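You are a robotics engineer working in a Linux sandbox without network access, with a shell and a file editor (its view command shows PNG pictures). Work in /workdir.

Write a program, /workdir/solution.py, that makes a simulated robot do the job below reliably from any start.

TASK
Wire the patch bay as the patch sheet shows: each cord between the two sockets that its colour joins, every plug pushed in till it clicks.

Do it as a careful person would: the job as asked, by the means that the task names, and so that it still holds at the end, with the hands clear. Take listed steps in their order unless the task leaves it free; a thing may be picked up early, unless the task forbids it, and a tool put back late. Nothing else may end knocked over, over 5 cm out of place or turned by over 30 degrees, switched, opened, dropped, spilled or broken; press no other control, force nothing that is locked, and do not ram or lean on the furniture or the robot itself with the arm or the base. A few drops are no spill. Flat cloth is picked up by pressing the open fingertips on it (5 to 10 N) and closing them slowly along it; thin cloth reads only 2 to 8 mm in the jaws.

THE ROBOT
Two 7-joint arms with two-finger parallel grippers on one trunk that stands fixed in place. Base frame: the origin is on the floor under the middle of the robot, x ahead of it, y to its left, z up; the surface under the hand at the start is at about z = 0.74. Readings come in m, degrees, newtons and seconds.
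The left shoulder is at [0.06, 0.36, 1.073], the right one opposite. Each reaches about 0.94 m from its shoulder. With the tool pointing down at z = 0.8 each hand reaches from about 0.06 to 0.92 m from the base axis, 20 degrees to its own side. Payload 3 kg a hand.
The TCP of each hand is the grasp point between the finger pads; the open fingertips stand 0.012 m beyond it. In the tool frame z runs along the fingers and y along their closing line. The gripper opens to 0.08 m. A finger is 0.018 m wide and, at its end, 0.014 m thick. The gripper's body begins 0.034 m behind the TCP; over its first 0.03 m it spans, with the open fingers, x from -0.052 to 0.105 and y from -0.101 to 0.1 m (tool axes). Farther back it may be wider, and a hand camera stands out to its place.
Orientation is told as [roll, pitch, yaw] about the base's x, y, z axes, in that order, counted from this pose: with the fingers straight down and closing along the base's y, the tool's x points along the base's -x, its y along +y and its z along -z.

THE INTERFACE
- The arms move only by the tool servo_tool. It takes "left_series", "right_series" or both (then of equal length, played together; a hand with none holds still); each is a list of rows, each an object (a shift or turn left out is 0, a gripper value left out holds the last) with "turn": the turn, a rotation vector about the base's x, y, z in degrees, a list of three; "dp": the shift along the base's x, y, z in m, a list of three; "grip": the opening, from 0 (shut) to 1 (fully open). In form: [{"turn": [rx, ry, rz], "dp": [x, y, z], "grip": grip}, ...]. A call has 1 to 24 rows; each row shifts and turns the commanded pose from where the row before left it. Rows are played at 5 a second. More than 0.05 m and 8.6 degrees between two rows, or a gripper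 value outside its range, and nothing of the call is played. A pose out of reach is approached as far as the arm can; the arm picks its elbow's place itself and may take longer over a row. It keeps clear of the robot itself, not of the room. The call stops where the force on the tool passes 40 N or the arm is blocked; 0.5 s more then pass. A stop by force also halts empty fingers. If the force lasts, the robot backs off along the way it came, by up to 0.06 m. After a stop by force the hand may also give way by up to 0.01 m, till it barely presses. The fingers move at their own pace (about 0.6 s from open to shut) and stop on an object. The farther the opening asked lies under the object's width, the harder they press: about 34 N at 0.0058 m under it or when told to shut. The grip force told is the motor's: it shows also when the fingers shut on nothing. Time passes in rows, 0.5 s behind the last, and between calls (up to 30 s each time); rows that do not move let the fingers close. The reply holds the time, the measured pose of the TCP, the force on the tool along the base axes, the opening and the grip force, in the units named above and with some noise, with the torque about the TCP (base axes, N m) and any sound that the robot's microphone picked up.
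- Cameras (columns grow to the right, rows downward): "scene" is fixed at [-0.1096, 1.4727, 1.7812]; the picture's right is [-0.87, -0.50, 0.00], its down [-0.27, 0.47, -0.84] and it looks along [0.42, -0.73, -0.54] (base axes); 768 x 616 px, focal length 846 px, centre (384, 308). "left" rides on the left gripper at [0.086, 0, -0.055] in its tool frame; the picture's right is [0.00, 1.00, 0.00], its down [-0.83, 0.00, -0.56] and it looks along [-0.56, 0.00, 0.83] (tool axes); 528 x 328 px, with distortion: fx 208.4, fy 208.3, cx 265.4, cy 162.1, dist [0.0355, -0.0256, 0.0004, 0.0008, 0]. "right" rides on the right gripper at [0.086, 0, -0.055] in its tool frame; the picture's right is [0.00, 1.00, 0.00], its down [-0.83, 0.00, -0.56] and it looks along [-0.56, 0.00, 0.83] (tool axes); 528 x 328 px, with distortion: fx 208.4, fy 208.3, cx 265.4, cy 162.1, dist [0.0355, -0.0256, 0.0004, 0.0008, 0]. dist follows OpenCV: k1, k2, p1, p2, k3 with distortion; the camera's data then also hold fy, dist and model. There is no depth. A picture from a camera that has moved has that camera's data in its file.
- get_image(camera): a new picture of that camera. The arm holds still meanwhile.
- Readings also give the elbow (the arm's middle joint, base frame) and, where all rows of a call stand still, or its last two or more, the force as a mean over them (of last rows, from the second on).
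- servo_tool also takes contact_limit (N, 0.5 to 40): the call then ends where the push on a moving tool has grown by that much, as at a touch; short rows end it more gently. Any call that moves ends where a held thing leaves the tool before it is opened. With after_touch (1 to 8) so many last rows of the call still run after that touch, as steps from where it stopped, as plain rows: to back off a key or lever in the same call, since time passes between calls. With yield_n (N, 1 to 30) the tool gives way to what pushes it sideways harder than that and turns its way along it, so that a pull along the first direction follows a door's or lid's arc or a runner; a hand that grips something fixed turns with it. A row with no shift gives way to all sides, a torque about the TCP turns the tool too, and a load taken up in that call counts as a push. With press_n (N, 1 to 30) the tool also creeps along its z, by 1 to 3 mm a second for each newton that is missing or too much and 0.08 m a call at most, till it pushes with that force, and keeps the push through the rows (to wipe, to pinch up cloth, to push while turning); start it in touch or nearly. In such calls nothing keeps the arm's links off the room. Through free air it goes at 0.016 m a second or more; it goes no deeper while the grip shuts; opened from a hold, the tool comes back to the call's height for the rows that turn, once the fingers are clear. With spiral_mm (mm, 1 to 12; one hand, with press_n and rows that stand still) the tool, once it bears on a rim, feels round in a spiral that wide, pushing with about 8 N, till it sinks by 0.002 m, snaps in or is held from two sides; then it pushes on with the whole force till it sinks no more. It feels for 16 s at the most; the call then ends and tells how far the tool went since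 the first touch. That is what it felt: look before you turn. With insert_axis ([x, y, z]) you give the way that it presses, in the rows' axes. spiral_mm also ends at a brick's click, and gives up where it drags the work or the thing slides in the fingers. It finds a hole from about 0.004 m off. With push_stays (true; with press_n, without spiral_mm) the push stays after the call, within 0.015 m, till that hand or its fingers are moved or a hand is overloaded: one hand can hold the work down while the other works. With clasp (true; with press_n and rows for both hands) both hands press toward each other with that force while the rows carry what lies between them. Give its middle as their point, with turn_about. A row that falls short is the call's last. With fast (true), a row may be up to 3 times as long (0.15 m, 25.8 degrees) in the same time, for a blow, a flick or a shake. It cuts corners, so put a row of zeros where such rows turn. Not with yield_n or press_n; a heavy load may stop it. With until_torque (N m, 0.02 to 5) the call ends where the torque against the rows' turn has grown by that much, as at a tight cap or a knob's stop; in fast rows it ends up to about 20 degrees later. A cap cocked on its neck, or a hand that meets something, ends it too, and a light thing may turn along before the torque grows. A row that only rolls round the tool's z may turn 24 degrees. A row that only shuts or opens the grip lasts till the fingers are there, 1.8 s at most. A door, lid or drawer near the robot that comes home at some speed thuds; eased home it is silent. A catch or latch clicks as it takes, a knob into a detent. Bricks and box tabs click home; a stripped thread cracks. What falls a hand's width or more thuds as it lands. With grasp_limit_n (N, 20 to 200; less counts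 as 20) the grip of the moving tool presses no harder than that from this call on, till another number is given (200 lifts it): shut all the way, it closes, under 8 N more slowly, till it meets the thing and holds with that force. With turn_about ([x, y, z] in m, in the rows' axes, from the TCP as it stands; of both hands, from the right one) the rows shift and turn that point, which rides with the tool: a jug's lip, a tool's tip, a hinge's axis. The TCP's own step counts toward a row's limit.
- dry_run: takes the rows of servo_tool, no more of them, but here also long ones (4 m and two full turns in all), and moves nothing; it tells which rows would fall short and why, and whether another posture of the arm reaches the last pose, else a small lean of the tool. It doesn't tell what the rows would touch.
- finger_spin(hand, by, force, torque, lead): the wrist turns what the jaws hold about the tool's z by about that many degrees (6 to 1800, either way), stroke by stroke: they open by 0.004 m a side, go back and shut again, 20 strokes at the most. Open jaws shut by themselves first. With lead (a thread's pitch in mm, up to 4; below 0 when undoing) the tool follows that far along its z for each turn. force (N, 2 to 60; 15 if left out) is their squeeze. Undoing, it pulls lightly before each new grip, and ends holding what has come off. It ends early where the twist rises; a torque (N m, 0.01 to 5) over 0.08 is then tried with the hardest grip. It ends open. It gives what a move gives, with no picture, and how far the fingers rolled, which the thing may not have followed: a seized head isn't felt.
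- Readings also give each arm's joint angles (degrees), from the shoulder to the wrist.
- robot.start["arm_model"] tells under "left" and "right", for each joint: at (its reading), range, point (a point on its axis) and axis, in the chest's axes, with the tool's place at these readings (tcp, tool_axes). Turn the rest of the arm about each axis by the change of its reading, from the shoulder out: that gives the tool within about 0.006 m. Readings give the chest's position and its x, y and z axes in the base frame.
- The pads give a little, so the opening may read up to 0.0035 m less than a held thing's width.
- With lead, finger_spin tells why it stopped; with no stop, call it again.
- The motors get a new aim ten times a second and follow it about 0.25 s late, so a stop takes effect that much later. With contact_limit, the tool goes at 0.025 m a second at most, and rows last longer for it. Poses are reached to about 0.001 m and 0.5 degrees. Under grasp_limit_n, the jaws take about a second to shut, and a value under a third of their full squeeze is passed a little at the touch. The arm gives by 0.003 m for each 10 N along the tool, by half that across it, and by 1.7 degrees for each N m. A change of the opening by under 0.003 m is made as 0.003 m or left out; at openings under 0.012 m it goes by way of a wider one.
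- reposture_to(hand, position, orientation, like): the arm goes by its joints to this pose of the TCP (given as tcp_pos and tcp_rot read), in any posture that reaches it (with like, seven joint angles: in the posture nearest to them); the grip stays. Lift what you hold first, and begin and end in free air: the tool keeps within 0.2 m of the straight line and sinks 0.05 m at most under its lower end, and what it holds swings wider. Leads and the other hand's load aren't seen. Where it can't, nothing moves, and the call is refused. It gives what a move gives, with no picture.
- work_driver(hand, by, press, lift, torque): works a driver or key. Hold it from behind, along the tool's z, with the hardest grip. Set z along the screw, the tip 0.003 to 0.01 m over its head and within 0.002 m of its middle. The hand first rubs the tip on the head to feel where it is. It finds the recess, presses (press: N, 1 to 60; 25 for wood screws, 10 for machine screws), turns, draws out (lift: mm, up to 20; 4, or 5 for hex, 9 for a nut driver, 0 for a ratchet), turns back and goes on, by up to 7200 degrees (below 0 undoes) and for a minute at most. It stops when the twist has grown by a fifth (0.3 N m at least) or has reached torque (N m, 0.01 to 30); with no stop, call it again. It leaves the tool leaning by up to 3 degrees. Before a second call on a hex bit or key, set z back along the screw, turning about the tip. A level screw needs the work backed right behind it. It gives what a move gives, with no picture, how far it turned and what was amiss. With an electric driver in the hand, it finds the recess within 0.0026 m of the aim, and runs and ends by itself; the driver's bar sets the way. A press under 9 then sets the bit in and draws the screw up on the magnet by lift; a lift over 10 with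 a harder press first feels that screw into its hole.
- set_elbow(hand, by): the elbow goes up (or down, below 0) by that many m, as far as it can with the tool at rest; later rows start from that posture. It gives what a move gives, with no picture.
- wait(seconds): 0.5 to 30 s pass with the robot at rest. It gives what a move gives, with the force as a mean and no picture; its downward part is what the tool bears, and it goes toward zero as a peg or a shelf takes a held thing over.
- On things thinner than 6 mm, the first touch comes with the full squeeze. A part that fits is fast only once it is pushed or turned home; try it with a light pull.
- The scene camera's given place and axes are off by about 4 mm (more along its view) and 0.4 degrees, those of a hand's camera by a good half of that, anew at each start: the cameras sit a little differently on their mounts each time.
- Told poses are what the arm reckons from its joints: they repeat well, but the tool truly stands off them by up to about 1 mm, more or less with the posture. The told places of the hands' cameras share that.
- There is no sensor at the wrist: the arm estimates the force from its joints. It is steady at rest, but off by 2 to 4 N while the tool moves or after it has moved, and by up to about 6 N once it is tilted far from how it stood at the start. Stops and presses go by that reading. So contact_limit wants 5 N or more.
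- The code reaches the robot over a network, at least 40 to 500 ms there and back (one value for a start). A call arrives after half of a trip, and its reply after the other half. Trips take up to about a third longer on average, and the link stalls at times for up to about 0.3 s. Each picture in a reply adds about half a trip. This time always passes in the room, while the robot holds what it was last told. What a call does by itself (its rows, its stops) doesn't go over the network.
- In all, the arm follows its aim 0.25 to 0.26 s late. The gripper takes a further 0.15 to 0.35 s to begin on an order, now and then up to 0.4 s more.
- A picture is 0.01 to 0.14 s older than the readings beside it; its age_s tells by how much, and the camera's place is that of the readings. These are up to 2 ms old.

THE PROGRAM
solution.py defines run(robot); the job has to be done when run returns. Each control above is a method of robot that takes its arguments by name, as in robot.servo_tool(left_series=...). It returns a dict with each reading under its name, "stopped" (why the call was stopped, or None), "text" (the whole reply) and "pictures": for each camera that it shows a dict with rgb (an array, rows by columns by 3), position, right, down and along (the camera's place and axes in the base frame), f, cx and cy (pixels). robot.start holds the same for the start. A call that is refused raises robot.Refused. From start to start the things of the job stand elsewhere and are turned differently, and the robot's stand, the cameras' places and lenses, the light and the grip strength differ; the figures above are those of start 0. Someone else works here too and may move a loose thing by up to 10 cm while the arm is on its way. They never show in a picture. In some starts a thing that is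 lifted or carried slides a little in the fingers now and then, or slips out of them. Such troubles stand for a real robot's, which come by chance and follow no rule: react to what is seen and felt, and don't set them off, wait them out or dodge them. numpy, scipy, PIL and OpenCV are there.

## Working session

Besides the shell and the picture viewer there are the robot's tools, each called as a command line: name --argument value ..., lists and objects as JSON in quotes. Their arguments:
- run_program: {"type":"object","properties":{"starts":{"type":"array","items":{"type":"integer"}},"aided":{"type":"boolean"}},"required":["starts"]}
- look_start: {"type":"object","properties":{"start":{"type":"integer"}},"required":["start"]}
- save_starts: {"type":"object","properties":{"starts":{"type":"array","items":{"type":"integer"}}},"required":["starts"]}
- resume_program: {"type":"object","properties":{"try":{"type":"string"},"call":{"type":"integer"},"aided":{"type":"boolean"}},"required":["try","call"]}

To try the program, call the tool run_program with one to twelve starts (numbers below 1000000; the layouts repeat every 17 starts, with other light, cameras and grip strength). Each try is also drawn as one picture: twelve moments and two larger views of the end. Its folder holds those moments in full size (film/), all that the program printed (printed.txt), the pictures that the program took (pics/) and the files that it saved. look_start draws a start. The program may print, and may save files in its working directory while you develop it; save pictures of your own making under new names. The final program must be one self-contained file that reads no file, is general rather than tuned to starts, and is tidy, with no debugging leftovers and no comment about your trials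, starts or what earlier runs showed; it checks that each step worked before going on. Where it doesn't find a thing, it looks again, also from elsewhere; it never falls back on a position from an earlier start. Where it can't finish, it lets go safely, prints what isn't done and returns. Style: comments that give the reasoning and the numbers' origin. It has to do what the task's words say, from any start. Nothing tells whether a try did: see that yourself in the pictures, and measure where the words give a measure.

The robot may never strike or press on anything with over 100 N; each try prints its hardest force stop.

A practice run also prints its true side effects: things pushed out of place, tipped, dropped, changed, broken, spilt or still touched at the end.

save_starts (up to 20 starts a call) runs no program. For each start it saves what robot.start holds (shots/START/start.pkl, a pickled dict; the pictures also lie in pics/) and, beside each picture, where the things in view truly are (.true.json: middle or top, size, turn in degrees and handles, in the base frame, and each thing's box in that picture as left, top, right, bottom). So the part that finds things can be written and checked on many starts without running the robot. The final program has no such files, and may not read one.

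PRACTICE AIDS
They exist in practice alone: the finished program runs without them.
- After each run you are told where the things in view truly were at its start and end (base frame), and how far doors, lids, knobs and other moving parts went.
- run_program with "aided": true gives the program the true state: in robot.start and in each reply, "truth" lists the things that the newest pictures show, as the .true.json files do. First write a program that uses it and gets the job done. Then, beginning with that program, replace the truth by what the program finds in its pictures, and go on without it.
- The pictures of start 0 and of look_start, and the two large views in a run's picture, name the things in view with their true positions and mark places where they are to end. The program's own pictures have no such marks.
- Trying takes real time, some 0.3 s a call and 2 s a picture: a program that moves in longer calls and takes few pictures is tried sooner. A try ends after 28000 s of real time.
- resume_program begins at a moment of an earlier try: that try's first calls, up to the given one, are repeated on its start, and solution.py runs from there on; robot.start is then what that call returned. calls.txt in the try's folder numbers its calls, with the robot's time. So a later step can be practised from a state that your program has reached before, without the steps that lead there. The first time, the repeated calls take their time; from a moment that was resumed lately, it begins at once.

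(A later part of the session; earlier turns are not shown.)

```bash
cd /workdir && cat src/80_job.py dev/wrap.py dev/n.sh dev/lv.py dev/data.py
```

```text
# ---------------------------------------------------------------------------
# The job
# ---------------------------------------------------------------------------

EYE_HEIGHT = 1.12             # of a camera that looks down on the cords, its fingers at the free height
HANG_HEIGHT = 1.16            # TCP height at which a cord's free plug hangs clear of the bay
HELD_WIDTH = (0.0105, 0.0155)  # the jaws on a barrel: 0.014 less the pads' give
REGRASP_COST = 6              # what laying a cord down and taking it again is worth avoiding


class Job:
    def __init__(self, robot):
        self.rig = Rig(robot)
        self.bay = self.sheet = self.wiring = None
        self.seated = {}          # socket: colour
        self.last_seen = {}       # colour: where to look first for its loose plugs
        self.clutter = {}         # colour: points of that cord when it was last in view
        self.held = None          # (hand, the plug in the tool frame)

    # -- Looking --------------------------------------------------------------

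    def survey(self):
        """Find the bay, calibrate the cameras on it, read the sheet and see where the cords lie."""
        rig = self.rig
        sides = {hand: [rig.look_from(hand, [0.56, 0.42 * s, EYE_HEIGHT], 30)] for hand, s in SIDE.items()}
        for hand, s in SIDE.items():
            sides[hand].append(rig.look_from(hand, [0.56, 0.18 * s, EYE_HEIGHT], 20))
        views = [view for pair in sides.values() for view in pair]
        readings = []
        for attempt, (hand, s) in itertools.product(range(3), SIDE.items()):
            rough = find_bay(views)
            x, y = rough.origin[:2] if rough else (0.65, 0.1 * s * attempt)
            rig.park(rig.other(hand))
            x -= 0.04 * attempt
            views.append(rig.look_from(hand, [x - 0.03, y + 0.14 * s, 1.09], 0, yaw=-70 * s))
            views.append(rig.look_from(hand, [x - 0.04, y + 0.02 * s, 1.09], 15, yaw=-20 * s))
            if len(readings) < 2:
                readings.append(rig.look_from(hand, [x - 0.06, y + 0.04 * s * attempt, 1.16], -20))
            if hand == "right" and rough and (fit := fit_bay(rough, views)):
                self.bay, rig.mounts = fit
                break
        else:
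            raise Setback("the patch bay was not found")
        self.read_wiring(readings)
        for pair in sides.values():
            for view in pair:
                add_evidence(view, self.bay, self.sheet)
            self.take_stock(pair)

    def read_wiring(self, views):
        """Two pictures have to agree on the wiring."""
        found = []
        shifts = iter([(0, 0.12), (0, -0.12), (-0.08, 0), (0.05, 0.05), (-0.08, 0.25), (-0.08, -0.25)])
        while True:
            if views:
                view = views.pop()
                view.remount(self.rig.mounts[view.hand])
            elif shift := next(shifts, None):
                camera = np.r_[self.bay.origin[:2] + shift - [0.06, 0], 1.16]
                view = self.rig.look_from(self.clear_for(camera), camera, -25)
            else:
                raise Setback("the patch sheet could not be read")
            if reading := read_sheet(view):
                if reading[1] in found:
                    self.sheet, self.wiring = reading
                    return
                found.append(reading[1])

    def clear_for(self, point, hand=None):
        """The hand for work at a point; the other one gets out of its way."""
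        hand = hand or ("left" if point[1] > 0 else "right")
        self.rig.park(self.rig.other(hand))
        return hand

    def take_stock(self, views):
        """The loose plugs and the cords that the views show."""
        loose = []
        for colour in self.wiring:
            plugs = [p for p in find_plugs(views, colour) if not any(self.sits_in(p, s) for s in self.seated)]
            plugs = plugs[:2 - list(self.seated.values()).count(colour)]
            if plugs:
                self.last_seen[colour] = np.mean([p.middle for p in plugs if p.score > plugs[0].score - 0.3], 0)
            loose += plugs
        cords = trace_cords(*views[:2])
        for colour, points in cords.items():
            if any(p.colour == colour for p in loose):
                self.clutter[colour] = points
        return Room(self.bay, self.sheet, self.seated, loose, cords)

    def sits_in(self, plug, socket):
        return np.linalg.norm(plug.middle - self.bay.socket(socket) - SHOULDER * UP) < 0.015

    def look_at(self, point, hand=None):
        """Two pictures from above, 0.16 m apart and askew, so that cords along x and along y both get a depth."""
        hand = self.clear_for(point, hand)
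        views = []
        for dx, dy in ((-0.08, -0.065), (0.01, 0.065)):
            camera = np.array([np.clip(point[0], 0.44, 0.64) + dx, point[1] + dy * SIDE[hand], EYE_HEIGHT])
            # The camera looks 34 degrees ahead of the fingers; the point should show a little over the middle.
            ahead = np.degrees(np.arctan2(point[0] - camera[0], EYE_HEIGHT - TABLE))
            views.append(self.rig.look_from(hand, camera, np.clip(26 - ahead, 0, 30)))
            add_evidence(views[-1], self.bay, self.sheet)
        return views

    def locate(self, colour, hand=None):
        """(views, room, loose plugs of that colour): first where they were last seen, then all over the table."""
        x, y, _ = self.bay.origin
        search = [(x - 0.1, y + 0.1), (x - 0.1, y - 0.1), (0.5, 0.4), (0.5, -0.4), (0.7, 0.45), (0.7, -0.45),
                  (0.38, 0.1), (0.38, -0.1), (x + 0.08, y)]
        places = ([self.last_seen[colour]] if colour in self.last_seen else []) + [np.array(p) for p in search]
        for place in places:
            for _ in range(2):
                views = self.look_at(place, hand if place is places[0] else None)
                room = self.take_stock(views)
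                plugs = [p for p in room.loose if p.colour == colour]
                if any(p.score > 0.55 for p in plugs):
                    return views, room, [p for p in plugs if p.score > 0.55]
                if not plugs:
                    break
                place = plugs[0].middle + [0.03, 0.02, 0]     # a doubtful match: look again, a little from the side
        raise Setback(f"no loose {colour} plug was found")

    # -- Deciding -------------------------------------------------------------

    def partner(self, colour, socket):
        return next(s for s in self.wiring[colour] if s != socket)

    def untwisted(self, grasp, socket, plugs):
        """A cost for insertion poses that would twist the cord, which is set in a U between its plugs."""
        plug = grasp.plug
        partner = self.partner(plug.colour, socket)
        others = [p for p in plugs if p is not plug]
        if partner in self.seated or not others:
            return lambda poses: 0.5 * ((poses[:, 3] - grasp.pose[3]) / 90) ** 2
        bend = unit(np.cross(np.cross(plug.pin, others[0].middle - plug.middle), plug.pin)) @ tool_axes(grasp.pose[3:])
        wanted = unit(self.bay.socket(partner) - self.bay.socket(socket) - 0.05 * self.bay.axes[:, 0])
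        return lambda poses: 1 - tool_axes(poses[:, 3:]) @ bend @ wanted

    def best_hand(self, room, colour, socket):
        """The insertion that is easiest with a plug in the usual hold."""
        return cheapest(plan_insertion(room, hand, arm, usual_hold(colour), self.bay.socket(socket))
                        for hand, arm in self.rig.arms.items())

    def choose(self, room, plugs, socket, may_regrasp):
        """A grasp with its insertion, or without one if the cord had better be laid down and taken again."""
        grasps = [grasp for plug in plugs for hand, arm in self.rig.arms.items()
                  for grasp in plan_grasps(room, hand, arm, plug)]
        options = []
        for grasp in grasps:
            if grasp.slant < 65:
                preference = self.untwisted(grasp, socket, plugs)
                insertion = plan_insertion(room, grasp.hand, self.rig.arms[grasp.hand], in_hand(grasp.pose, grasp.plug),
                                           self.bay.socket(socket), preference)
                if insertion:
                    options.append(Plan(grasp.hand, grasp.pose, grasp.cost + insertion.cost, grasp=grasp, insertion=insertion))
        ideal = self.best_hand(room, plugs[0].colour, socket)
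        if ideal and (may_regrasp or not options):
            options += [Plan(g.hand, g.pose, g.cost + ideal.cost + REGRASP_COST + abs(g.slant - 90) / 50, grasp=g,
                             insertion=None) for g in grasps]
        if not (choice := cheapest(options)):
            raise Setback(f"there is no room to take a {plugs[0].colour} plug")
        return choice.grasp, choice.insertion

    # -- Handling -------------------------------------------------------------

    def pick(self, grasp, views, room):
        """Take a plug, after a last look from close by."""
        rig, hand = self.rig, self.clear_for(None, grasp.hand)
        rig.travel(hand, shifted(grasp.pose, STAND_OFF * grasp.out), opening=grasp.opening, step=0.035)
        close = rig.picture(hand)
        add_evidence(close, self.bay, self.sheet)
        plug = settle(views + [close], grasp.plug, 0.0015, 0.05)
        match = outline_score([close], plug.colour, plug.middle[None], plug.pin[None])[0]
        note("close", hand, match, plug.score, plug.middle - grasp.plug.middle, angle_between(plug.pin, grasp.plug.pin))
        if match < 0.5:
            raise Setback(f"the {plug.colour} plug is no longer where it was")
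        grasp = cheapest(g for g in plan_grasps(room, hand, rig.arms[hand], plug)
                         if g.slant == grasp.slant and rig.miss(hand, shifted(g.pose, STAND_OFF * g.out)) < 0.035)
        if not grasp:
            raise Setback(f"there is no room to take the {plug.colour} plug")
        rig.move(hand, shifted(grasp.pose, 0.03 * grasp.out), within=0.0012, step=0.015, opening=grasp.opening)
        stopped = rig.servo(hand, [grasp.pose], step=0.005, contact_limit=TOUCH)
        note("down", stopped, rig.pose(hand) - grasp.pose)
        if rig.miss(hand, grasp.pose) > 0.0035:
            raise Setback(f"the fingers met something above the {plug.colour} plug")
        rig.set_opening(hand, 0)
        held = in_hand(rig.pose(hand), plug)
        held.middle[1], held.pin = 0, unit(held.pin * [1, 0, 1])      # closing centres it and lines it up
        self.held = hand, held
        self.check_grip()
        snap(rig, hand, "grasped", held)
        rig.move(hand, shifted(grasp.pose, 0.03 * grasp.out + 0.02 * UP), step=0.012)
        self.check_grip()
        return grasp

    def check_grip(self):
        hand, held = self.held
        if not HELD_WIDTH[0] < self.rig.width(hand) < HELD_WIDTH[1]:
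            raise Setback(f"the {hand} hand has no {held.colour} plug (jaws at {self.rig.width(hand):.3f} m)")

    def carry(self, *way, step=0.03, **options):
        hand, held = self.held
        self.last_seen[held.colour] = way[-1][:3]
        try:
            self.rig.move(hand, *way, step=step, **options)
        except Setback:
            self.last_seen[held.colour] = self.rig.pose(hand)[:3]
            raise
        self.check_grip()

    def hang_over(self, point, yaw):
        """Lift the whole cord off the table and bring it over a point, passing in front of the bay."""
        hand, held = self.held
        here = self.rig.pose(hand)
        pitch = np.clip(45 - slant_of(held), 0, 25)
        front = min(here[0], self.bay.origin[0] - 0.19)
        self.carry(np.r_[here[:2], 0.95, here[3], (here[4] + pitch) / 2, 0],
                   np.r_[(here[0] + front) / 2, here[1], HANG_HEIGHT, here[3], pitch, 0],
                   np.r_[front, here[1], HANG_HEIGHT, here[3], pitch, 0],
                   np.r_[point[:2], HANG_HEIGHT, yaw, pitch, 0], within=0.02)
        return pitch

    def lay_down(self, room, receiver, keep_front_free=False):
        """Lay the held plug on a free part of the table, where `receiver` can take it slanted."""
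        rig, (hand, held) = self.rig, self.held
        anchors = [self.bay.socket(s) for s, colour in self.seated.items() if colour == held.colour]
        busy = {c for c in self.wiring if c == held.colour or list(self.seated.values()).count(c) == 2}
        clutter = np.concatenate([np.zeros((0, 3))] + [p for c, p in self.clutter.items() if c not in busy])

        def extra(middles, pins):
            if anchors:           # the cord is 0.37 m long and pulls a plug back that is laid much further off
                away = middles - anchors[0]
                return 100 * np.maximum(np.linalg.norm(away, axis=1) - 0.22, 0) + 3 * (1 - (unit(away) * pins).sum(1))
            aside = np.abs(middles[:, 1] - self.bay.origin[1])
            return 30 * np.maximum(0.3 - aside, 0) if keep_front_free else 3 * aside

        rest = plan_rest(room, rig.arms, hand, held, receiver, clutter, extra)
        if not rest:
            raise Setback(f"there is no place to lay the {held.colour} cord")
        note("rest", rest.middle, rest.pin, rest.cost)
        above = shifted(rest.pose, 0.03 * UP)
        if anchors:
            self.carry(np.r_[rig.pose(hand)[:2], 0.89, rig.pose(hand)[3:]], np.r_[rest.pose[:2], 0.89, rest.pose[3:]], above)
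        else:
            # The free plug lands first and topples; the rest of the cord is drawn out from it.
            landing = rest.middle - 0.16 * rest.pin
            pitch = self.hang_over(landing, rest.pose[3])
            self.carry(np.r_[landing[:2], 1.04, rest.pose[3], pitch, 0], shifted(rest.pose, 0.12 * UP), above)
        rig.servo(hand, [rest.pose], step=0.005, contact_limit=TOUCH)
        self.last_seen[held.colour] = rest.middle
        self.release(UP)

    def release(self, away):
        rig, (hand, _) = self.rig, self.held
        rig.set_opening(hand, OPENINGS[0])
        self.held = None
        rig.servo(hand, [shifted(rig.pose(hand), 0.06 * away)], step=0.015)

    def insert(self, socket, insertion):
        """Bring the held plug over its socket and push it home."""
        rig, (hand, held) = self.rig, self.held
        mouth, yaw = self.bay.socket(socket), insertion.pose[3]
        seated = holding(held, mouth + SHOULDER * UP, yaw, 0)
        lean = -turn(UP, yaw)[:, 0]                           # from the socket towards the wrist
        pin_length = TIP - SHOULDER
        hover = shifted(seated, (pin_length + 0.012) * UP)
        beside = shifted(seated, 0.085 * UP + 0.04 * lean)
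        if self.partner(held.colour, socket) in self.seated:
            here = rig.pose(hand)
            self.carry(np.r_[here[:2], 0.87, here[3:]], beside, step=0.02)
        else:
            # The free plug is set down in front of the bay, where the hand can get at it afterwards.
            landing = np.array([max(self.bay.origin[0] - 0.2, 0.38), (mouth + 0.1 * lean)[1]])
            pitch = self.hang_over(landing, yaw)
            self.carry(np.r_[landing, 1.04, yaw, pitch - 10, 0], beside)
            self.last_seen[held.colour] = np.r_[self.bay.origin[0] - 0.1, landing[1], LYING]
        looked_for = self.last_seen[held.colour]
        self.carry(hover, step=0.012, within=0.0007)
        self.last_seen[held.colour] = looked_for
        snap(rig, hand, "hover", held)
        rig.sounds = ""
        for _ in range(3):
            stopped = rig.servo(hand, [shifted(seated, -0.002 * UP)], step=0.004, contact_limit=TOUCH)
            note("in", stopped, rig.pose(hand) - seated, rig.sounds, rig.reading[hand + "_wrist_force"])
            rig.call("servo_tool", **{hand + "_series": [{}] * 2}, press_n=22, spiral_mm=5, insert_axis=[0, 0, -1])
            note("press", rig.reading["stopped"], rig.pose(hand) - seated, rig.sounds, rig.reading[hand + "_wrist_force"])
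            if "snap" in rig.sounds:
                break
            rig.servo(hand, [hover], step=0.005)
        else:
            raise Setback(f"the {held.colour} plug did not go in")
        snap(rig, hand, "seated", held)
        self.seated[socket] = held.colour
        self.release(-tool_axes(rig.pose(hand)[3:])[:, 2])
        rig.rise(hand, FREE_HEIGHT)
        rig.unwind(hand)

    def recover(self):
        """After a setback: nothing in the hands, and both of them up."""
        rig = self.rig
        if self.held:
            hand, held = self.held
            if HELD_WIDTH[0] < rig.width(hand) < HELD_WIDTH[1]:
                rig.servo(hand, [shifted(rig.pose(hand), 0.04 * UP)], step=0.01)
                self.lay_down(Room(self.bay, self.sheet, self.seated, [], {}), hand)
            else:
                self.release(UP)
        for hand in SIDE:
            if rig.pose(hand)[2] < 0.9:
                rig.servo(hand, [shifted(rig.pose(hand), 0.04 * UP)], step=0.01)
            rig.rise(hand, FREE_HEIGHT)
            rig.unwind(hand)

    def move_aside(self, colour):
        """Take a cord off the one that is wanted."""
        views, room, plugs = self.locate(colour)
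        grasp = cheapest(g for plug in plugs for hand, arm in self.rig.arms.items()
                         for g in plan_grasps(room, hand, arm, plug) if g.slant > 65)
        if not grasp:
            raise Setback(f"the {colour} cord can't be moved aside")
        self.pick(grasp, views, room)
        self.lay_down(room, grasp.hand, keep_front_free=True)

    def connect(self, colour, socket):
        regrasps, moved, hand = 0, set(), None
        for _ in range(8):
            try:
                views, room, plugs = self.locate(colour, hand)
                grasp, insertion = self.choose(room, plugs, socket, may_regrasp=regrasps < 2)
                note("plan", colour, socket, [(p.middle, p.pin, p.score) for p in plugs], grasp.hand, grasp.pose, grasp.slant,
                     grasp.opening, grasp.cost, grasp.blocker, insertion and (insertion.pose[3], insertion.cost))
                if grasp.blocker not in (None, colour, *moved, *self.seated.values()):
                    moved.add(grasp.blocker)
                    self.move_aside(grasp.blocker)
                    continue
                self.pick(grasp, views, room)
                if insertion:
                    self.insert(socket, insertion)
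                    return True
                regrasps += 1
                hand = self.best_hand(room, colour, socket).hand
                self.lay_down(room, hand)
            except Setback as setback:
                print(f"Trying again: {setback}.")
                hand = None
                self.recover()
        return False

    def wire(self):
        for colour, socket in working_order(self.wiring):
            if socket not in self.seated:
                self.connect(colour, socket)


def run(robot):
    job = Job(robot)
    try:
        job.survey()
        job.wire()
    except Setback as setback:
        print(f"Stopped: {setback}.")
    for hand in SIDE:
        job.rig.park(hand)


# ---- development wrapper (not part of the final program) ----
import pickle as _pk, time as _time, traceback as _tb
np.set_printoptions(precision=4, suppress=True, linewidth=250)
_LOG = []; _R = [None]
def _fmt(x):
    if isinstance(x, (float, np.floating)): return '%.3g' % x
    if isinstance(x, np.ndarray): return '[' + ' '.join('%.4f' % v if abs(v) < 1 else '%.1f' % v for v in x.ravel()) + ']'
    if isinstance(x, (list, tuple)): return '(' + ', '.join(map(_fmt, x)) + ')'
    return str(x)
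def note(*a):
    _R[0].out.write('#%d t%.0f ' % (len(_LOG), _R[0].t) + ' '.join(map(_fmt, a)) + '\n'); _R[0].out.flush()
def snap(rig, hand, tag, held):
    r = rig.robot.get_image(camera=hand); rig.robot.tag(tag, held)
    msg = ''
    if 'truth' in r:
        tcp, T = tool_pose(rig.reading, hand); mine = tcp + T @ held.at(0.008)
        tt = [t for t in r['truth'] if t['name'] == held.colour + ' cord plug']
        if tt:
            t = min(tt, key=lambda t: np.linalg.norm(mine - t['centre']))
            msg = 'true-mine mm %s tool %s tilt %s mine %.0f' % (np.round((t['centre'] - mine) * 1e3, 1), np.round((t['centre'] - mine) @ T * 1e3, 1), t.get('tilt'), angle_between(T @ held.pin, -UP))
    note(tag, msg, 'w', rig.width(hand), 'q', np.round(rig.reading[hand + '_joint angles']).astype(int).tolist())
    if tag != 'grasped': rig.robot.get_image(camera='scene'); rig.robot.tag(tag, held)
class _Rec:
    def __init__(s, robot):
        s.robot, s.start, s.Refused, s.t = robot, robot.start, robot.Refused, 0
        s.out = open('notes.txt', 'w'); s.f = open('log.pkl', 'wb'); _pk.dump(('start', {}, dict(robot.start)), s.f)
    def tag(s, tag, held): _pk.dump(('tag', dict(tag=tag, colour=held.colour, middle=held.middle, pin=held.pin), {}), s.f); s.f.flush()
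    def __getattr__(s, name):
        def call(**k):
            r = getattr(s.robot, name)(**k); _LOG.append(name); s.t = r.get('time', s.t)
            d = dict(r); d.pop('text', None) if name != 'dry_run' else None
            d['pictures'] = {c: dict(p, rgb=cv2.imencode('.png', p['rgb'])[1]) for c, p in r.get('pictures', {}).items()}
            _pk.dump((name, k, d), s.f); s.f.flush()
            if name == 'servo_tool' and (r['stopped'] or r.get('heard')) and 'press_n' not in k: note('  stop/sound', r['stopped'], r.get('heard'))
            return r
        return call
_run = run; _print = print
def print(*a): note('PRINT', *a); _print(*a)
def run(robot):
    _R[0] = _Rec(robot); t = _time.time()
    try: _run(_R[0])
    except Exception: note(_tb.format_exc()); raise
    finally: note('real %.0f s' % (_time.time() - t))
#!/bin/bash
# n.sh run [from] [count]: condensed notes
grep -v "stop/sound.*force on the tool changed" /workdir/runs/$1*/notes.txt | sed -E 's/stopped in row [0-9]+ \((left|right) hand\): //; s/the force on the tool changed by as much as was asked; the commanded pose now lies on the row.s line, as far along as the tool got/TOUCH/; s/it sank and bears again, or is held from two sides; the commanded pose is now the measured one/SANK/; s/; the commanded pose is now the measured one//; s/(0\.[0-9]{3})[0-9]/\1/g; s/ -?0\.000/ 0/g; s/\b0\.([0-9])/.\1/g; s/true-mine mm //' | awk -v a=${2:-0} '{n=substr($1,2)+0; if (n>=a) print}' | grep -vE "${4:-XXXX}" | head -${3:-60} | cut -c1-230
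# lv.py run i,j,k|a-b cols [scale]
from data import *
L=Log(sys.argv[1]); idx=[]
for t in sys.argv[2].split(','):
    idx+=L.pics(*map(int,t.split('-'))) if '-' in t else [min(L.pics(),key=lambda i:abs(i-int(t)+0.1))]
k=float(sys.argv[4]) if len(sys.argv)>4 else 1; ims=[]
for i in idx:
    c,p=L.pic(i); im=p['rgb']
    if c=='scene':
        q=(np.array([0.62,L.reading(i)['left_tcp_pos'][1]*0+float(os.environ.get('Y',0)),0.85])-p['position']); u=p['cx']+p['f']*q@p['right']/(q@p['along']); v=p['cy']+p['f']*q@p['down']/(q@p['along'])
        z=p['f']/(q@p['along'])*0.75/528
        im=cv2.warpAffine(im,np.array([[z,0,u-264*z],[0,z,v-164*z]]),(528,328),flags=cv2.WARP_INVERSE_MAP|cv2.INTER_CUBIC)
    im=np.clip(im*(135/np.percentile(im,60)),0,255).astype(np.uint8) if np.percentile(im,60)<110 and np.percentile(im,60)>60 else im
    im=cv2.resize(im,None,fx=k,fy=k,interpolation=cv2.INTER_CUBIC if k>1 else cv2.INTER_AREA)
    cv2.putText(im,f"{i} {c} {L.tags.get(i,{}).get('tag','')}",(5,18),0,0.6,(255,255,0),2); ims.append(im)
save('m',tile(ims,int(sys.argv[3])))
import pickle,glob,os,sys
import numpy as np, cv2
np.set_printoptions(precision=4,suppress=True,linewidth=170)
def source(upto='99'):
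    g={}
    exec(compile(''.join(open(f).read() for f in sorted(glob.glob('/workdir/src/*.py')) if os.path.basename(f)[:2]<=upto),'sol','exec'),g); return g
from scipy.spatial.transform import Rotation
def survey(s,G):
    d=glob.glob(f'/workdir/runs/00[67]_start{s}')[0]; out=[]
    st=pickle.load(open(f'/workdir/shots/{s}/start.pkl','rb'))
    for f in sorted(glob.glob(d+'/shot*.pkl')):
        p=pickle.load(open(f,'rb')); h=p['cam']
        v0=G['View'](st['pictures'][h],h,st,np.zeros(6)); v=G['View'](p,h,st,np.zeros(6))
        T=v.axes.T@v0.axes@v0.tool; t=v.place+v.axes.T@v0.axes@(v0.tcp-v0.place)
        rd={h+'_tcp_pos':t,h+'_tcp_rot':Rotation.from_matrix(T@G['FINGERS_DOWN']).as_euler('xyz',degrees=True),h+'_gripper_width':0.08}
        v=G['View'](p,h,rd,np.zeros(6)); v.tag=p['tag']; v.truth=p['read']['truth']; out.append(v)
    return out
def save(name,rgb): cv2.imwrite('/workdir/v/'+name+'.png',np.clip(rgb,0,255).astype(np.uint8)[:,:,::-1])
def tile(ims,cols):
    ims=list(ims)
    while len(ims)%cols: ims.append(np.zeros_like(ims[0]))
    return np.vstack([np.hstack(ims[i:i+cols]) for i in range(0,len(ims),cols)])
class Log:
    """calls[i] = (name, args, reply) numbered as in notes.txt; tags[i] = tag dict of picture i"""
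    def __init__(s,run):
        s.dir=glob.glob(f'/workdir/runs/{run}*')[0]; s.calls=[]; s.tags={}
        with open(s.dir+'/log.pkl','rb') as f:
            while True:
                try: c=pickle.load(f)
                except Exception: break
                if c[0]=='tag': s.tags[len(s.calls)-1]=c[1]
                else: s.calls.append(c)
    def pic(s,i):
        c,p=next(iter(s.calls[i][2]['pictures'].items())); return c,dict(p,rgb=cv2.imdecode(p['rgb'],1))
    def pics(s,a=1,b=10**6): return [i for i in range(max(a,1),min(b+1,len(s.calls))) if s.calls[i][0]=='get_image']
    def reading(s,i):
        while 'left_tcp_pos' not in s.calls[i][2]: i-=1
        return s.calls[i][2]
    def view(s,i,G,mounts=None):
        c,p=s.pic(i); return G['View'](p,c,s.reading(i),mounts[c] if mounts else np.zeros(6))
    def job(s,G):
        """replay the survey"""
        class Fake:
            start=s.calls[0][2]; Refused=KeyError; n=0
            def __getattr__(f,name):
                def call(**k):
                    f.n+=1; nm,a,r=s.calls[f.n]
                    assert nm==name,(f.n,nm,name)
                    return dict(r,pictures={c:dict(p,rgb=cv2.imdecode(p['rgb'],1)) for c,p in r['pictures'].items()})
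                return call
            def tag(f,*a): pass
        j=G['Job'](Fake()); j.survey(); return j
```

View /workdir/start0/pics/000_scene.png

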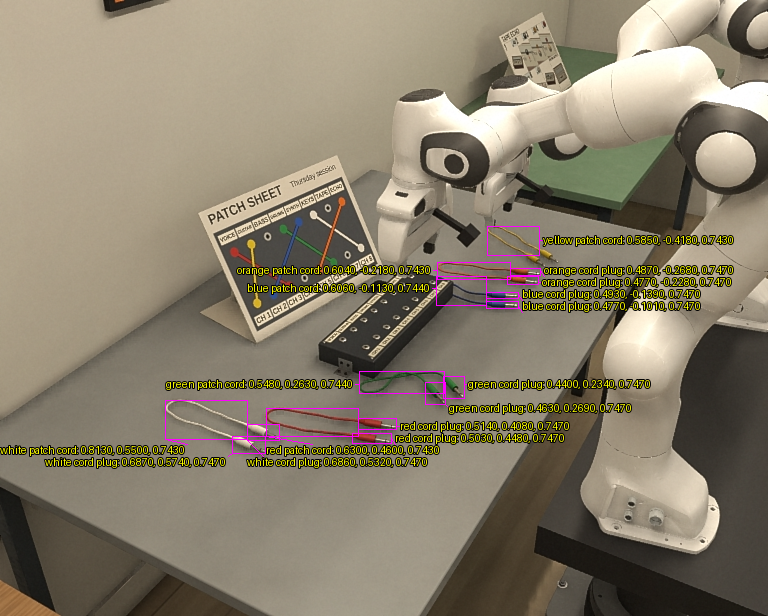

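```bash
cd /workdir && ls runs runs/009_start11 runs/009_start11/film; nproc; free -g; dev/n.sh 009_start11 0 90
```

```text
runs:
002_start16
003_start16
004_start16
005_start1
006_start0
006_start1
006_start2
006_start3
006_start4
006_start5
006_start6
006_start7
006_start8
007_start10
007_start11
007_start12
007_start13
007_start14
007_start15
007_start16
007_start9
008_start3
009_start11
009_start16
009_start5

runs/009_start11:
calls.txt
film
film.png
log.pkl
notes.txt
pics
printed.txt
solution.py

runs/009_start11/film:
00_0s.png
01_55s.png
02_105s.png
03_197s.png
04_282s.png
05_411s.png
06_569s.png
07_709s.png
08_825s.png
09_1049s.png
10_1126s.png
11_1226s.png
2
               total        used        free      shared  buff/cache   available
Mem:               3           0           3           0           0           3
Swap:              0           0           0
#30 t51 plan green (0, 3) (([.584 .237 .747], [-.995 -.090 0], .788), ([.587 .195 .747], [-.995 -.094 0], .735)) left [.595 .238 .755 5.2 46.0 0] 44 .028 4.48 green (-128, 1.78)
#32 t54 close left .868 .853 [.000 0 .002] 4.43
#35 t60 down None [-.000 0 0 .217 .225 .300]
#37 t62 grasped [-1.2 -0.  -2.1] tool [-.5  .1  2.4] tilt 90 mine 86 w .013 q (18, 52, -10, 87, 17, 83, 5)
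#45 t79 hover [-1.1 -1.4 -2.2] tool [ .2 -0.   2.8] tilt 5 mine 0 w .013 q (36, 51, -18, 79, 58, 78, -132)
#47 t82 in TOUCH [.001 .001 .013 .200 -.126 .200]  (3, .1, -.2)
#48 t92 press SANK [.004 .002 0 -.500 -2.3 -2.5] snap (-1.7, -.2, 3.6)
#49 t92 seated [-1.3 -2.3 -.1] tool [-1.7  .5  1.9] tilt 2 mine 3 w .013 q (32, 58, -14, 72, 56, 80, -132)
#61 t111 plan blue (0, 4) (([.438 -.315 .747], [-.869 .493 0], .837), ([.459 -.279 .747], [-.870 .492 0], .82)) right [.448 -.320 .755 -29.6 46.0 0] 44 .028 7.03 None (128, 2.94)
#63 t116 close right .873 .851 [.000 0 .004] 4.64
#65 t119 down None [-.000 0 0 .140 .037 -.299]
#67 t121 grasped [-.7  .8 -2.8] tool [-1.1  .3  2.8] tilt 90 mine 85 w .013 q (-4, 31, 2, 129, 19, 59, 12)
#75 t138 hover [-2.1  2.3 -2.1] tool [-.8  .3  3.7] tilt 5 mine 0 w .013 q (26, 44, -13, 88, 50, 77, -138)
#77 t141 in TOUCH [.001 0 .020 0 -.036 0]  (2.9, -2.3, -1)
#78 t148 press SANK [.004 -.003 0 1.3 -3.2 .700] snap (-.3, -1.1, 2.2)
#79 t148 seated [-2.6  2.5  .1] tool [-2.5  .4  2.5] tilt 0 mine 3 w .013 q (22, 51, -10, 83, 50, 79, -140)
#91 t170 plan green (1, 5) (([.437 .028 .747], [-.617 .787 0], .804)) left [.438 .026 .752 -51.9 0 0] 90 .028 2.19 None None
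#93 t176 close left .836 .844 [-.000 0 0] .119
#95 t179 down None [-.000 0 0 -.078 0 0]
#97 t180 grasped [-.5  1.2  0. ] tool [1.3 .3 0. ] tilt 90 mine 90 w .013 q (20, 32, 17, 132, -28, 19, 10)
#98 t182 rest [.420 .050 .747] [-.000 1.0 0] 12
#109 t205 plan green (1, 5) (([.420 .048 .747], [-.570 .821 0], .83)) right [.427 .039 .755 -55.2 33.0 0] 57 .028 1.34 None (52.5, 5.97)
#111 t211 close right .874 .867 [-.000 0 .004] 4.25
#113 t215 down None [-.000 0 0 -.440 -.157 -.299]
#115 t216 grasped [-.6  1.4 -3.9] tool [-.6  .3  4.1] tilt 90 mine 86 w .013 q (16, 38, 27, 126, 35, 22, 60)
#121 t229 hover [ 2.3  2.7 -2.3] tool [ 0.  -.2  4.3] tilt 5 mine 0 w .013 q (-55, 72, 65, 121, -156, 8, 74)
#123 t232 in TOUCH [-.000 0 .021 1.0 .055 -.900]  (-2, -2.1, 2.4)
#124 t238 press SANK [-.002 -.003 .001 -.700 -2.7 -.300] snap (-2.7, -2.2, 2.2)
#125 t238 seated [ 2.7  3.8 -1.2] tool [-1.3  .2  4.6] tilt 1 mine 3 w .013 q (-60, 87, 64, 121, -158, 12, 62)
#135 t254 plan blue (1, 1) (([.467 -.087 .753], [-.796 -.545 -.261], .808)) left [.474 -.081 .761 25.9 16.8 -15.1] 57 .028 3.38 None (-82.5, 4.23)
#139 t266 close left .852 .829 [-.000 0 .001] 1.38
#141 t269 down None [-.000 0 0 -.055 -.221 -.253]
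#143 t270 grasped [ .2  .1 -1.7] tool [-.6  .4  1.6] tilt 77 mine 74 w .013 q (22, 41, 23, 118, 18, 16, 51)
#149 t281 hover [ .8 -1.6 -.6] tool [-.4  .6  1.7] tilt 4 mine 0 w .013 q (-51, 79, 65, 126, -50, 10, -50)
#151 t284 in TOUCH [.000 0 .018 -.200 .121 0]  (-1.4, 1.9, 1)
#152 t288 press SANK [-.000 .002 0 -.700 -2.2 .500] snap (-2.7, 1, 2.1)
#153 t288 seated [ .7 -2.4  .5] tool [-1.7  .4  1.8] tilt 1 mine 2 w .013 q (-51, 86, 62, 124, -51, 9, -56)
#163 t303 plan white (0, 5) (([.520 .437 .747], [-.966 -.257 0], .8), ([.531 .397 .747], [-.970 -.242 0], .787)) left [.531 .440 .755 14.9 49.5 0] 40.5 .028 3.88 None (-7.5, 4.62)
#165 t307 close left .712 .782 [-.000 0 0] .529
#167 t311 down None [-.000 0 0 -.261 0 -.199]
#169 t312 grasped [-.5 -.4 -0. ] tool [ .4 -.3  .5] tilt 90 mine 90 w .013 q (-12, 48, 1, 97, 2, 84, 2)
#177 t329 hover [-1.1 -.1 -.6] tool [ 1.2 -.2 -.3] tilt 3 mine 0 w .012 q (28, 43, 14, 96, -84, 27, 101)
#179 t331 in TOUCH [.000 0 .029 .200 0 .100]  (-1.4, 1.1, 2)
#180 t348 press None [-.001 .005 .026 .300 0 -1.0000]  (-2.9, -2.6, 8.3)
#182 t352 in TOUCH [.000 .002 .026 -.300 .199 .800]  (-1.4, 1.1, 1.4)
#183 t369 press None [-.001 .007 .022 .900 .199 -.400]  (-2.4, -2.6, 9.8)
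#185 t373 in TOUCH [.001 0 .013 .100 .099 .100]  (-.4, 2, 3.9)
#186 t390 press None [.001 0 .006 -.900 -.200 -.300]  (2.9, .3, 7.8)
#187 t392 PRINT Trying again: the white plug did not go in.
#188 t394 rest [.380 -.100 .747] [-.500 .866 0] 3.52
#202 t424 plan white (0, 5) (([.388 -.104 .747], [-.552 .833 0], .837), ([.494 -.187 .747], [.999 -.030 0], .553)) right [.394 -.113 .755 -56.4 46.0 0] 44 .028 .7 None (128, 1.88)
#204 t432 close right .675 .775 [.000 0 0] .514
#206 t435 down None [-.000 0 0 -.075 .300 -.299]
#208 t436 grasped [-.1  .2  1. ] tool [ .9  0.  -.5] tilt 85 mine 90 w .013 q (12, 29, 11, 138, 62, 46, 20)
#215 t453 hover [ .7 -1.  -.9] tool [ 1.5  0.  -.2] tilt 5 mine 0 w .013 q (33, 46, -27, 90, 57, 84, -144)
#217 t456 in TOUCH [.000 0 .032 -.200 -.199 0]  (0, -1.7, 3.6)
#218 t469 press SANK [.003 -.003 .018 -.500 -1.2 .800]  (-.1, -2.6, 1.8)
#220 t472 in TOUCH [.000 0 .027 0 -.099 -.200]  (1.2, -2.5, .3)
#221 t482 press SANK [.002 -.002 .016 -.700 -.599 -.700]  (-.1, -1.1, 6.2)
#223 t485 in TOUCH [.001 0 .026 .200 -.099 0]  (1, -1.9, 2)
#224 t490 press SANK [.000 0 .009 .800 .100 -.300]  (-1.2, -2.2, 3.6)
#225 t492 PRINT Trying again: the white plug did not go in.
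#226 t494 rest [.380 0 .747] [-.500 -.866 0] 2.71
#241 t526 plan white (0, 5) (([.390 -.054 .747], [-.774 -.633 0], .869), ([.375 .008 .747], [-.109 -.994 0], .765)) right [.399 -.047 .755 39.3 46.0 0] 44 .028 3.44 None (128, 1.88)
#244 t537 close right .397 .617 [-.000 0 0] .16
#244 t537 PRINT Trying again: the white plug is no longer where it was.
#250 t544 plan white (0, 5) (([.375 .008 .750], [-.114 -.981 -.153], .86), ([.390 -.054 .747], [-.771 -.636 0], .858)) right [.376 .019 .755 83.3 45.1 0] 36 .028 .996 None (90, 2.42)
#252 t552 close right 0 .39 [-.000 0 -.003] 8.89
#252 t552 PRINT Trying again: the white plug is no longer where it was.
#258 t561 plan white (0, 5) (([.375 .008 .750], [-.121 -.980 -.156], .872), ([.390 -.054 .747], [-.771 -.636 0], .845)) right [.377 .018 .755 82.9 40.5 0] 40.5 .028 1.64 None (128, 2.87)
#260 t569 close right .011 .399 [-.000 0 -.003] 9
#260 t569 PRINT Trying again: the white plug is no longer where it was.
#266 t578 plan white (0, 5) (([.390 -.055 .747], [-.772 -.634 0], .85), ([.375 .008 .747], [-.115 -.993 0], .838)) right [.398 -.048 .755 39.4 46.0 0] 44 .028 2.93 None (128, 1.88)
#268 t584 close right .407 .615 [-.000 0 0] .343
#268 t584 PRINT Trying again: the white plug is no longer where it was.
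#274 t592 plan white (0, 5) (([.390 -.054 .747], [-.768 -.639 0], .859), ([.375 .008 .747], [-.111 -.993 0], .805)) right [.398 -.047 .755 39.8 46.0 0] 44 .028 2.13 None (128, 1.88)
#276 t598 close right .397 .607 [-.000 0 0] .843
#276 t598 PRINT Trying again: the white plug is no longer where it was.
#282 t606 plan white (0, 5) (([.390 -.054 .747], [-.769 -.638 0], .871), ([.375 .008 .747], [-.110 -.993 0], .82)) right [.398 -.047 .755 39.7 46.0 0] 44 .028 3.26 None (128, 1.88)
#284 t613 close right .425 .627 [.000 0 0] .103
#284 t613 PRINT Trying again: the white plug is no longer where it was.
#290 t620 plan white (1, 7) (([.390 -.054 .747], [-.771 -.636 0], .85), ([.375 .007 .747], [-.112 -.993 0], .845)) right [.376 .018 .755 83.5 46.0 0] 44 .028 2.53 None (120, 1.57)
#292 t628 close right 0 .402 [-.000 0 0] .017
#292 t628 PRINT Trying again: the white plug is no longer where it was.
#298 t638 plan white (1, 7) (([.375 .008 .751], [-.123 -.975 -.183], .857), ([.390 -.054 .747], [-.764 -.645 0], .819)) right [.376 .018 .756 82.8 43.4 0] 36 .028 .801 None (135, 1)
#300 t646 close right 0 .386 [-.000 0 -.004] 10.6
#300 t646 PRINT Trying again: the white plug is no longer where it was.
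#306 t654 plan white (1, 7) (([.389 -.055 .747], [-.775 -.631 0], .879), ([.375 .008 .750], [-.123 -.983 -.133], .875)) right [.376 .018 .755 82.9 41.8 0] 40.5 .028 1.49 None (135, 1.19)
#308 t662 close right .016 .402 [-.000 0 -.003] 7.69
#308 t662 PRINT Trying again: the white plug is no longer where it was.
```

View /workdir/runs/009_start11/film.png

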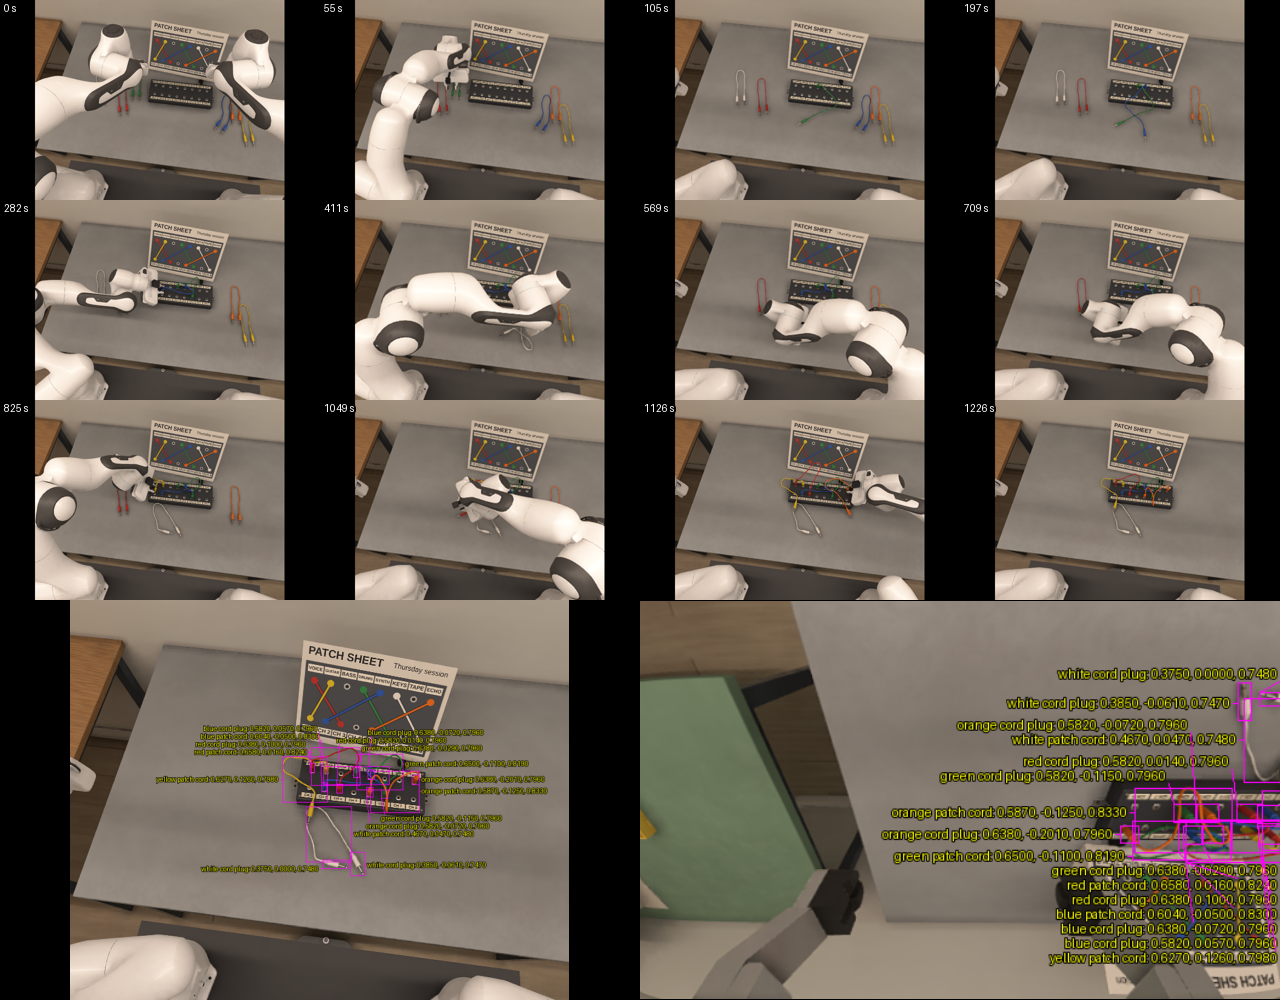

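```bash
cd /workdir && dev/n.sh 009_start11 330 90 "close|plan white|no longer"
```

```text
#356 t751 plan yellow (0, 1) (([.392 -.427 .747], [-.985 -.169 0], .801), ([.399 -.468 .747], [-.987 -.157 0], .797)) right [.410 -.466 .755 9.1 46.0 0] 44 .028 1.75 None (128, 2.74)
#360 t759 down None [.000 0 0 .356 -.008 .200]
#362 t760 grasped  w .013 q (-12, 30, 1, 132, -18, 60, -7)
#369 t776 hover  w .013 q (17, 52, 13, 77, 36, 67, -120)
#371 t779 in TOUCH [.001 0 .017 0 .008 0]  (1.1, -3.7, -4.4)
#372 t783 press SANK [.002 -.001 0 -.400 -2.2 .700] snap (.4, -1.3, 0)
#373 t783 seated  w .013 q (15, 58, 14, 73, 36, 67, -122)
#381 t795 plan yellow (1, 0) (([.443 -.004 .750], [-.762 -.635 -.119], .598)) left [.449 .003 .761 26.2 37.4 -18.9] 44 .021 4.94 None (-97.5, 2.43)
#387 t812 down None [.000 0 0 -.203 -.292 .012]
#389 t813 grasped  w .012 q (18, 35, 17, 125, 55, 35, 16)
#395 t824 hover  w .012 q (-17, 31, 36, 123, 49, 36, -125)
#397 t827 in TOUCH [-.001 0 .027 .200 -.174 -.300]  (-1.1, 1.5, -.3)
#398 t832 press the held thing left the tool [-.002 0 .023 .100 .025 -.200]  (-1.2, 1.2, .6)
#400 t837 in None [-.000 0 -.001 .100 .025 -.200]  (-1.3, .2, 1.4)
#401 t850 press the force on the tool passed its limit at 40 N (the readings are from after the stop) [-.000 .008 -.015 -.400 -.174 -.100]  (-2.1, 1, 1.1)
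#403 t856 in None [.000 0 -.001 0 -.174 .100]  (-1.3, 0, .9)
#404 t866 press None [.008 .011 -.015 -1.5 -.074 .500]  (2.4, 1.9, 6.9)
#405 t869 PRINT Trying again: the yellow plug did not go in.
#414 t881 PRINT Trying again: there is no room to take a yellow plug.
#422 t894 PRINT Trying again: there is no room to take a yellow plug.
#430 t906 PRINT Trying again: there is no room to take a yellow plug.
#438 t920 PRINT Trying again: there is no room to take a yellow plug.
#446 t930 PRINT Trying again: there is no room to take a yellow plug.
#454 t941 PRINT Trying again: there is no room to take a yellow plug.
#462 t954 PRINT Trying again: there is no room to take a yellow plug.
#466 t961 plan red (0, 0) (([.475 .293 .747], [-.964 -.263 0], .779), ([.486 .253 .747], [-.961 -.274 0], .76)) left [.486 .296 .755 15.3 46.0 0] 44 .028 4.85 red (-90, 2.66)
#470 t970 down None [.000 0 0 .319 -.110 .300]
#472 t971 grasped [-1.2  0.  -3.1] tool [-1.2  .3  3.1] tilt 90 mine 85 w .013 q (6, 36, -2, 118, 15, 66, 8)
#478 t985 hover [ .7 -2.6 -1.1] tool [-1.1  .7  2.7] tilt 5 mine 0 w .013 q (38, 34, -24, 112, 79, 56, -130)
#480 t988 in TOUCH [.000 0 .021 0 .009 .100]  (-.7, 2, 1.4)
#481 t994 press SANK [.000 .004 0 .200 -1.7 -1.3] snap (-1.7, -.4, 1.9)
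#482 t994 seated [-0.  -4.3 -.4] tool [-2.7  0.   3.4] tilt 1 mine 2 w .013 q (34, 39, -22, 109, 81, 57, -134)
#492 t1008 plan red (1, 2) (([.459 .155 .750], [-.471 .871 -.136], .796)) right [.462 .145 .761 -44.7 44.0 20.9] 36 .021 8.4 red (22.5, 3.61)
#498 t1025 down TOUCH [-.002 0 .003 -.146 .013 .003]
#498 t1025 PRINT Trying again: the fingers met something above the red plug.
#505 t1037 plan red (1, 2) (([.460 .154 .751], [-.463 .872 -.154], .745)) right [.462 .144 .762 -45.4 42.9 20.4] 36 .028 7.33 red (22.5, 3.53)
#511 t1054 down None [-.001 .001 .002 -.195 -.495 -.224]
#513 t1056 grasped [ .4  1.3 -2.1] tool [-.8  .4  2.3] tilt 81 mine 79 w .012 q (31, 44, 18, 108, 76, 26, 26)
#519 t1066 hover [ 1.1  .6 -1.3] tool [-.2  .1  1.8] tilt 3 mine 0 w .012 q (66, 35, -35, 127, -32, -14, 53)
#521 t1069 in TOUCH [-.000 0 .013 -.200 -.102 .200]  (-3, -2.5, .3)
#522 t1080 press SANK [-.002 -.001 -.012 .300 -9.0 -1.2] snap (-3, -1.3, .2)
#523 t1080 seated [ .7  .1 11.1] tool [-8.3 -.3 -7.3] tilt 0 mine 9 w .012 q (78, 53, -44, 127, -14, -32, 52)
#533 t1093 plan orange (0, 7) (([.510 -.400 .747], [-1.0000 -.004 0], .724), ([.510 -.358 .747], [-1.0000 -.002 0], .698)) right [.521 -.400 .755 .255 46.0 0] 44 .028 2.44 None (82.5, 1.63)
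#537 t1102 down None [-.001 0 0 -.230 -.017 -.299]
#539 t1103 grasped [-.8  .2 -2.5] tool [-1.1  .2  2.5] tilt 90 mine 85 w .013 q (25, 46, -30, 109, 18, 74, -17)
#545 t1116 hover [-.1  3.3 -.7] tool [-1.9  .5  2.7] tilt 5 mine 0 w .013 q (123, -59, -116, 124, -16, 23, -77)
#547 t1119 in TOUCH [.000 0 .019 -.100 -.483 .100]  (-2, -2.3, 1.4)
#548 t1125 press SANK [.000 -.003 0 .600 -2.1 -.600] snap (0, -3.1, 1.1)
#549 t1125 seated [.3 4.  .3] tool [-2.9  .2  2.7] tilt 1 mine 2 w .013 q (124, -65, -120, 122, -19, 21, -80)
#559 t1141 plan orange (1, 4) (([.515 -.220 .766], [-.652 -.589 -.477], .556)) left [.516 -.218 .770 36.9 -9.1 -13.3] 70 .028 8 orange None
#565 t1158 down None [-.000 0 0 .081 -.269 .014]
#567 t1160 grasped [ 2.2 -.3 -2.2] tool [-1.  -0.   2.9] tilt 56 mine 55 w .013 q (62, 52, -14, 97, -28, 4, 108)
#568 t1161 rest [.380 -.150 .747] [-.000 1.0 0] 9.54
#577 t1185 plan orange (1, 4) (([.378 -.163 .747], [-.986 .161 0], .778)) left [.389 -.165 .755 -9.3 46.0 0] 44 .028 3.24 None (-60, 3.79)
#581 t1193 down None [-.000 0 0 -.106 -.028 .100]
#583 t1195 grasped [-1.1  .5 -3.6] tool [-1.4  .3  3.5] tilt 90 mine 83 w .013 q (34, 59, 22, 79, 6, 74, 39)
#588 t1204 hover [ 1.7 -3.2 -1.3] tool [-1.6 -.1  3.5] tilt 7 mine 0 w .013 q (8, 42, 26, 120, -30, -18, -6)
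#590 t1206 in TOUCH [-.000 0 .021 -.100 -.071 .100]  (-.4, 1.6, 2.6)
#591 t1214 press SANK [-.002 .003 .001 -1.1 -.971 1.0] snap (.1, .7, 1.4)
#592 t1214 seated [ 2.7 -4.  -.7] tool [-2.9  .3  3.9] tilt 1 mine 1 w .013 q (11, 47, 21, 118, -29, -23, -9)
#599 t1226 real 2205 s
```

```bash
cd /workdir && python dev/lv.py 009_start11 37,44,66,74,176,214,394,518,544 3 0.85
```

```text
(no output)
```

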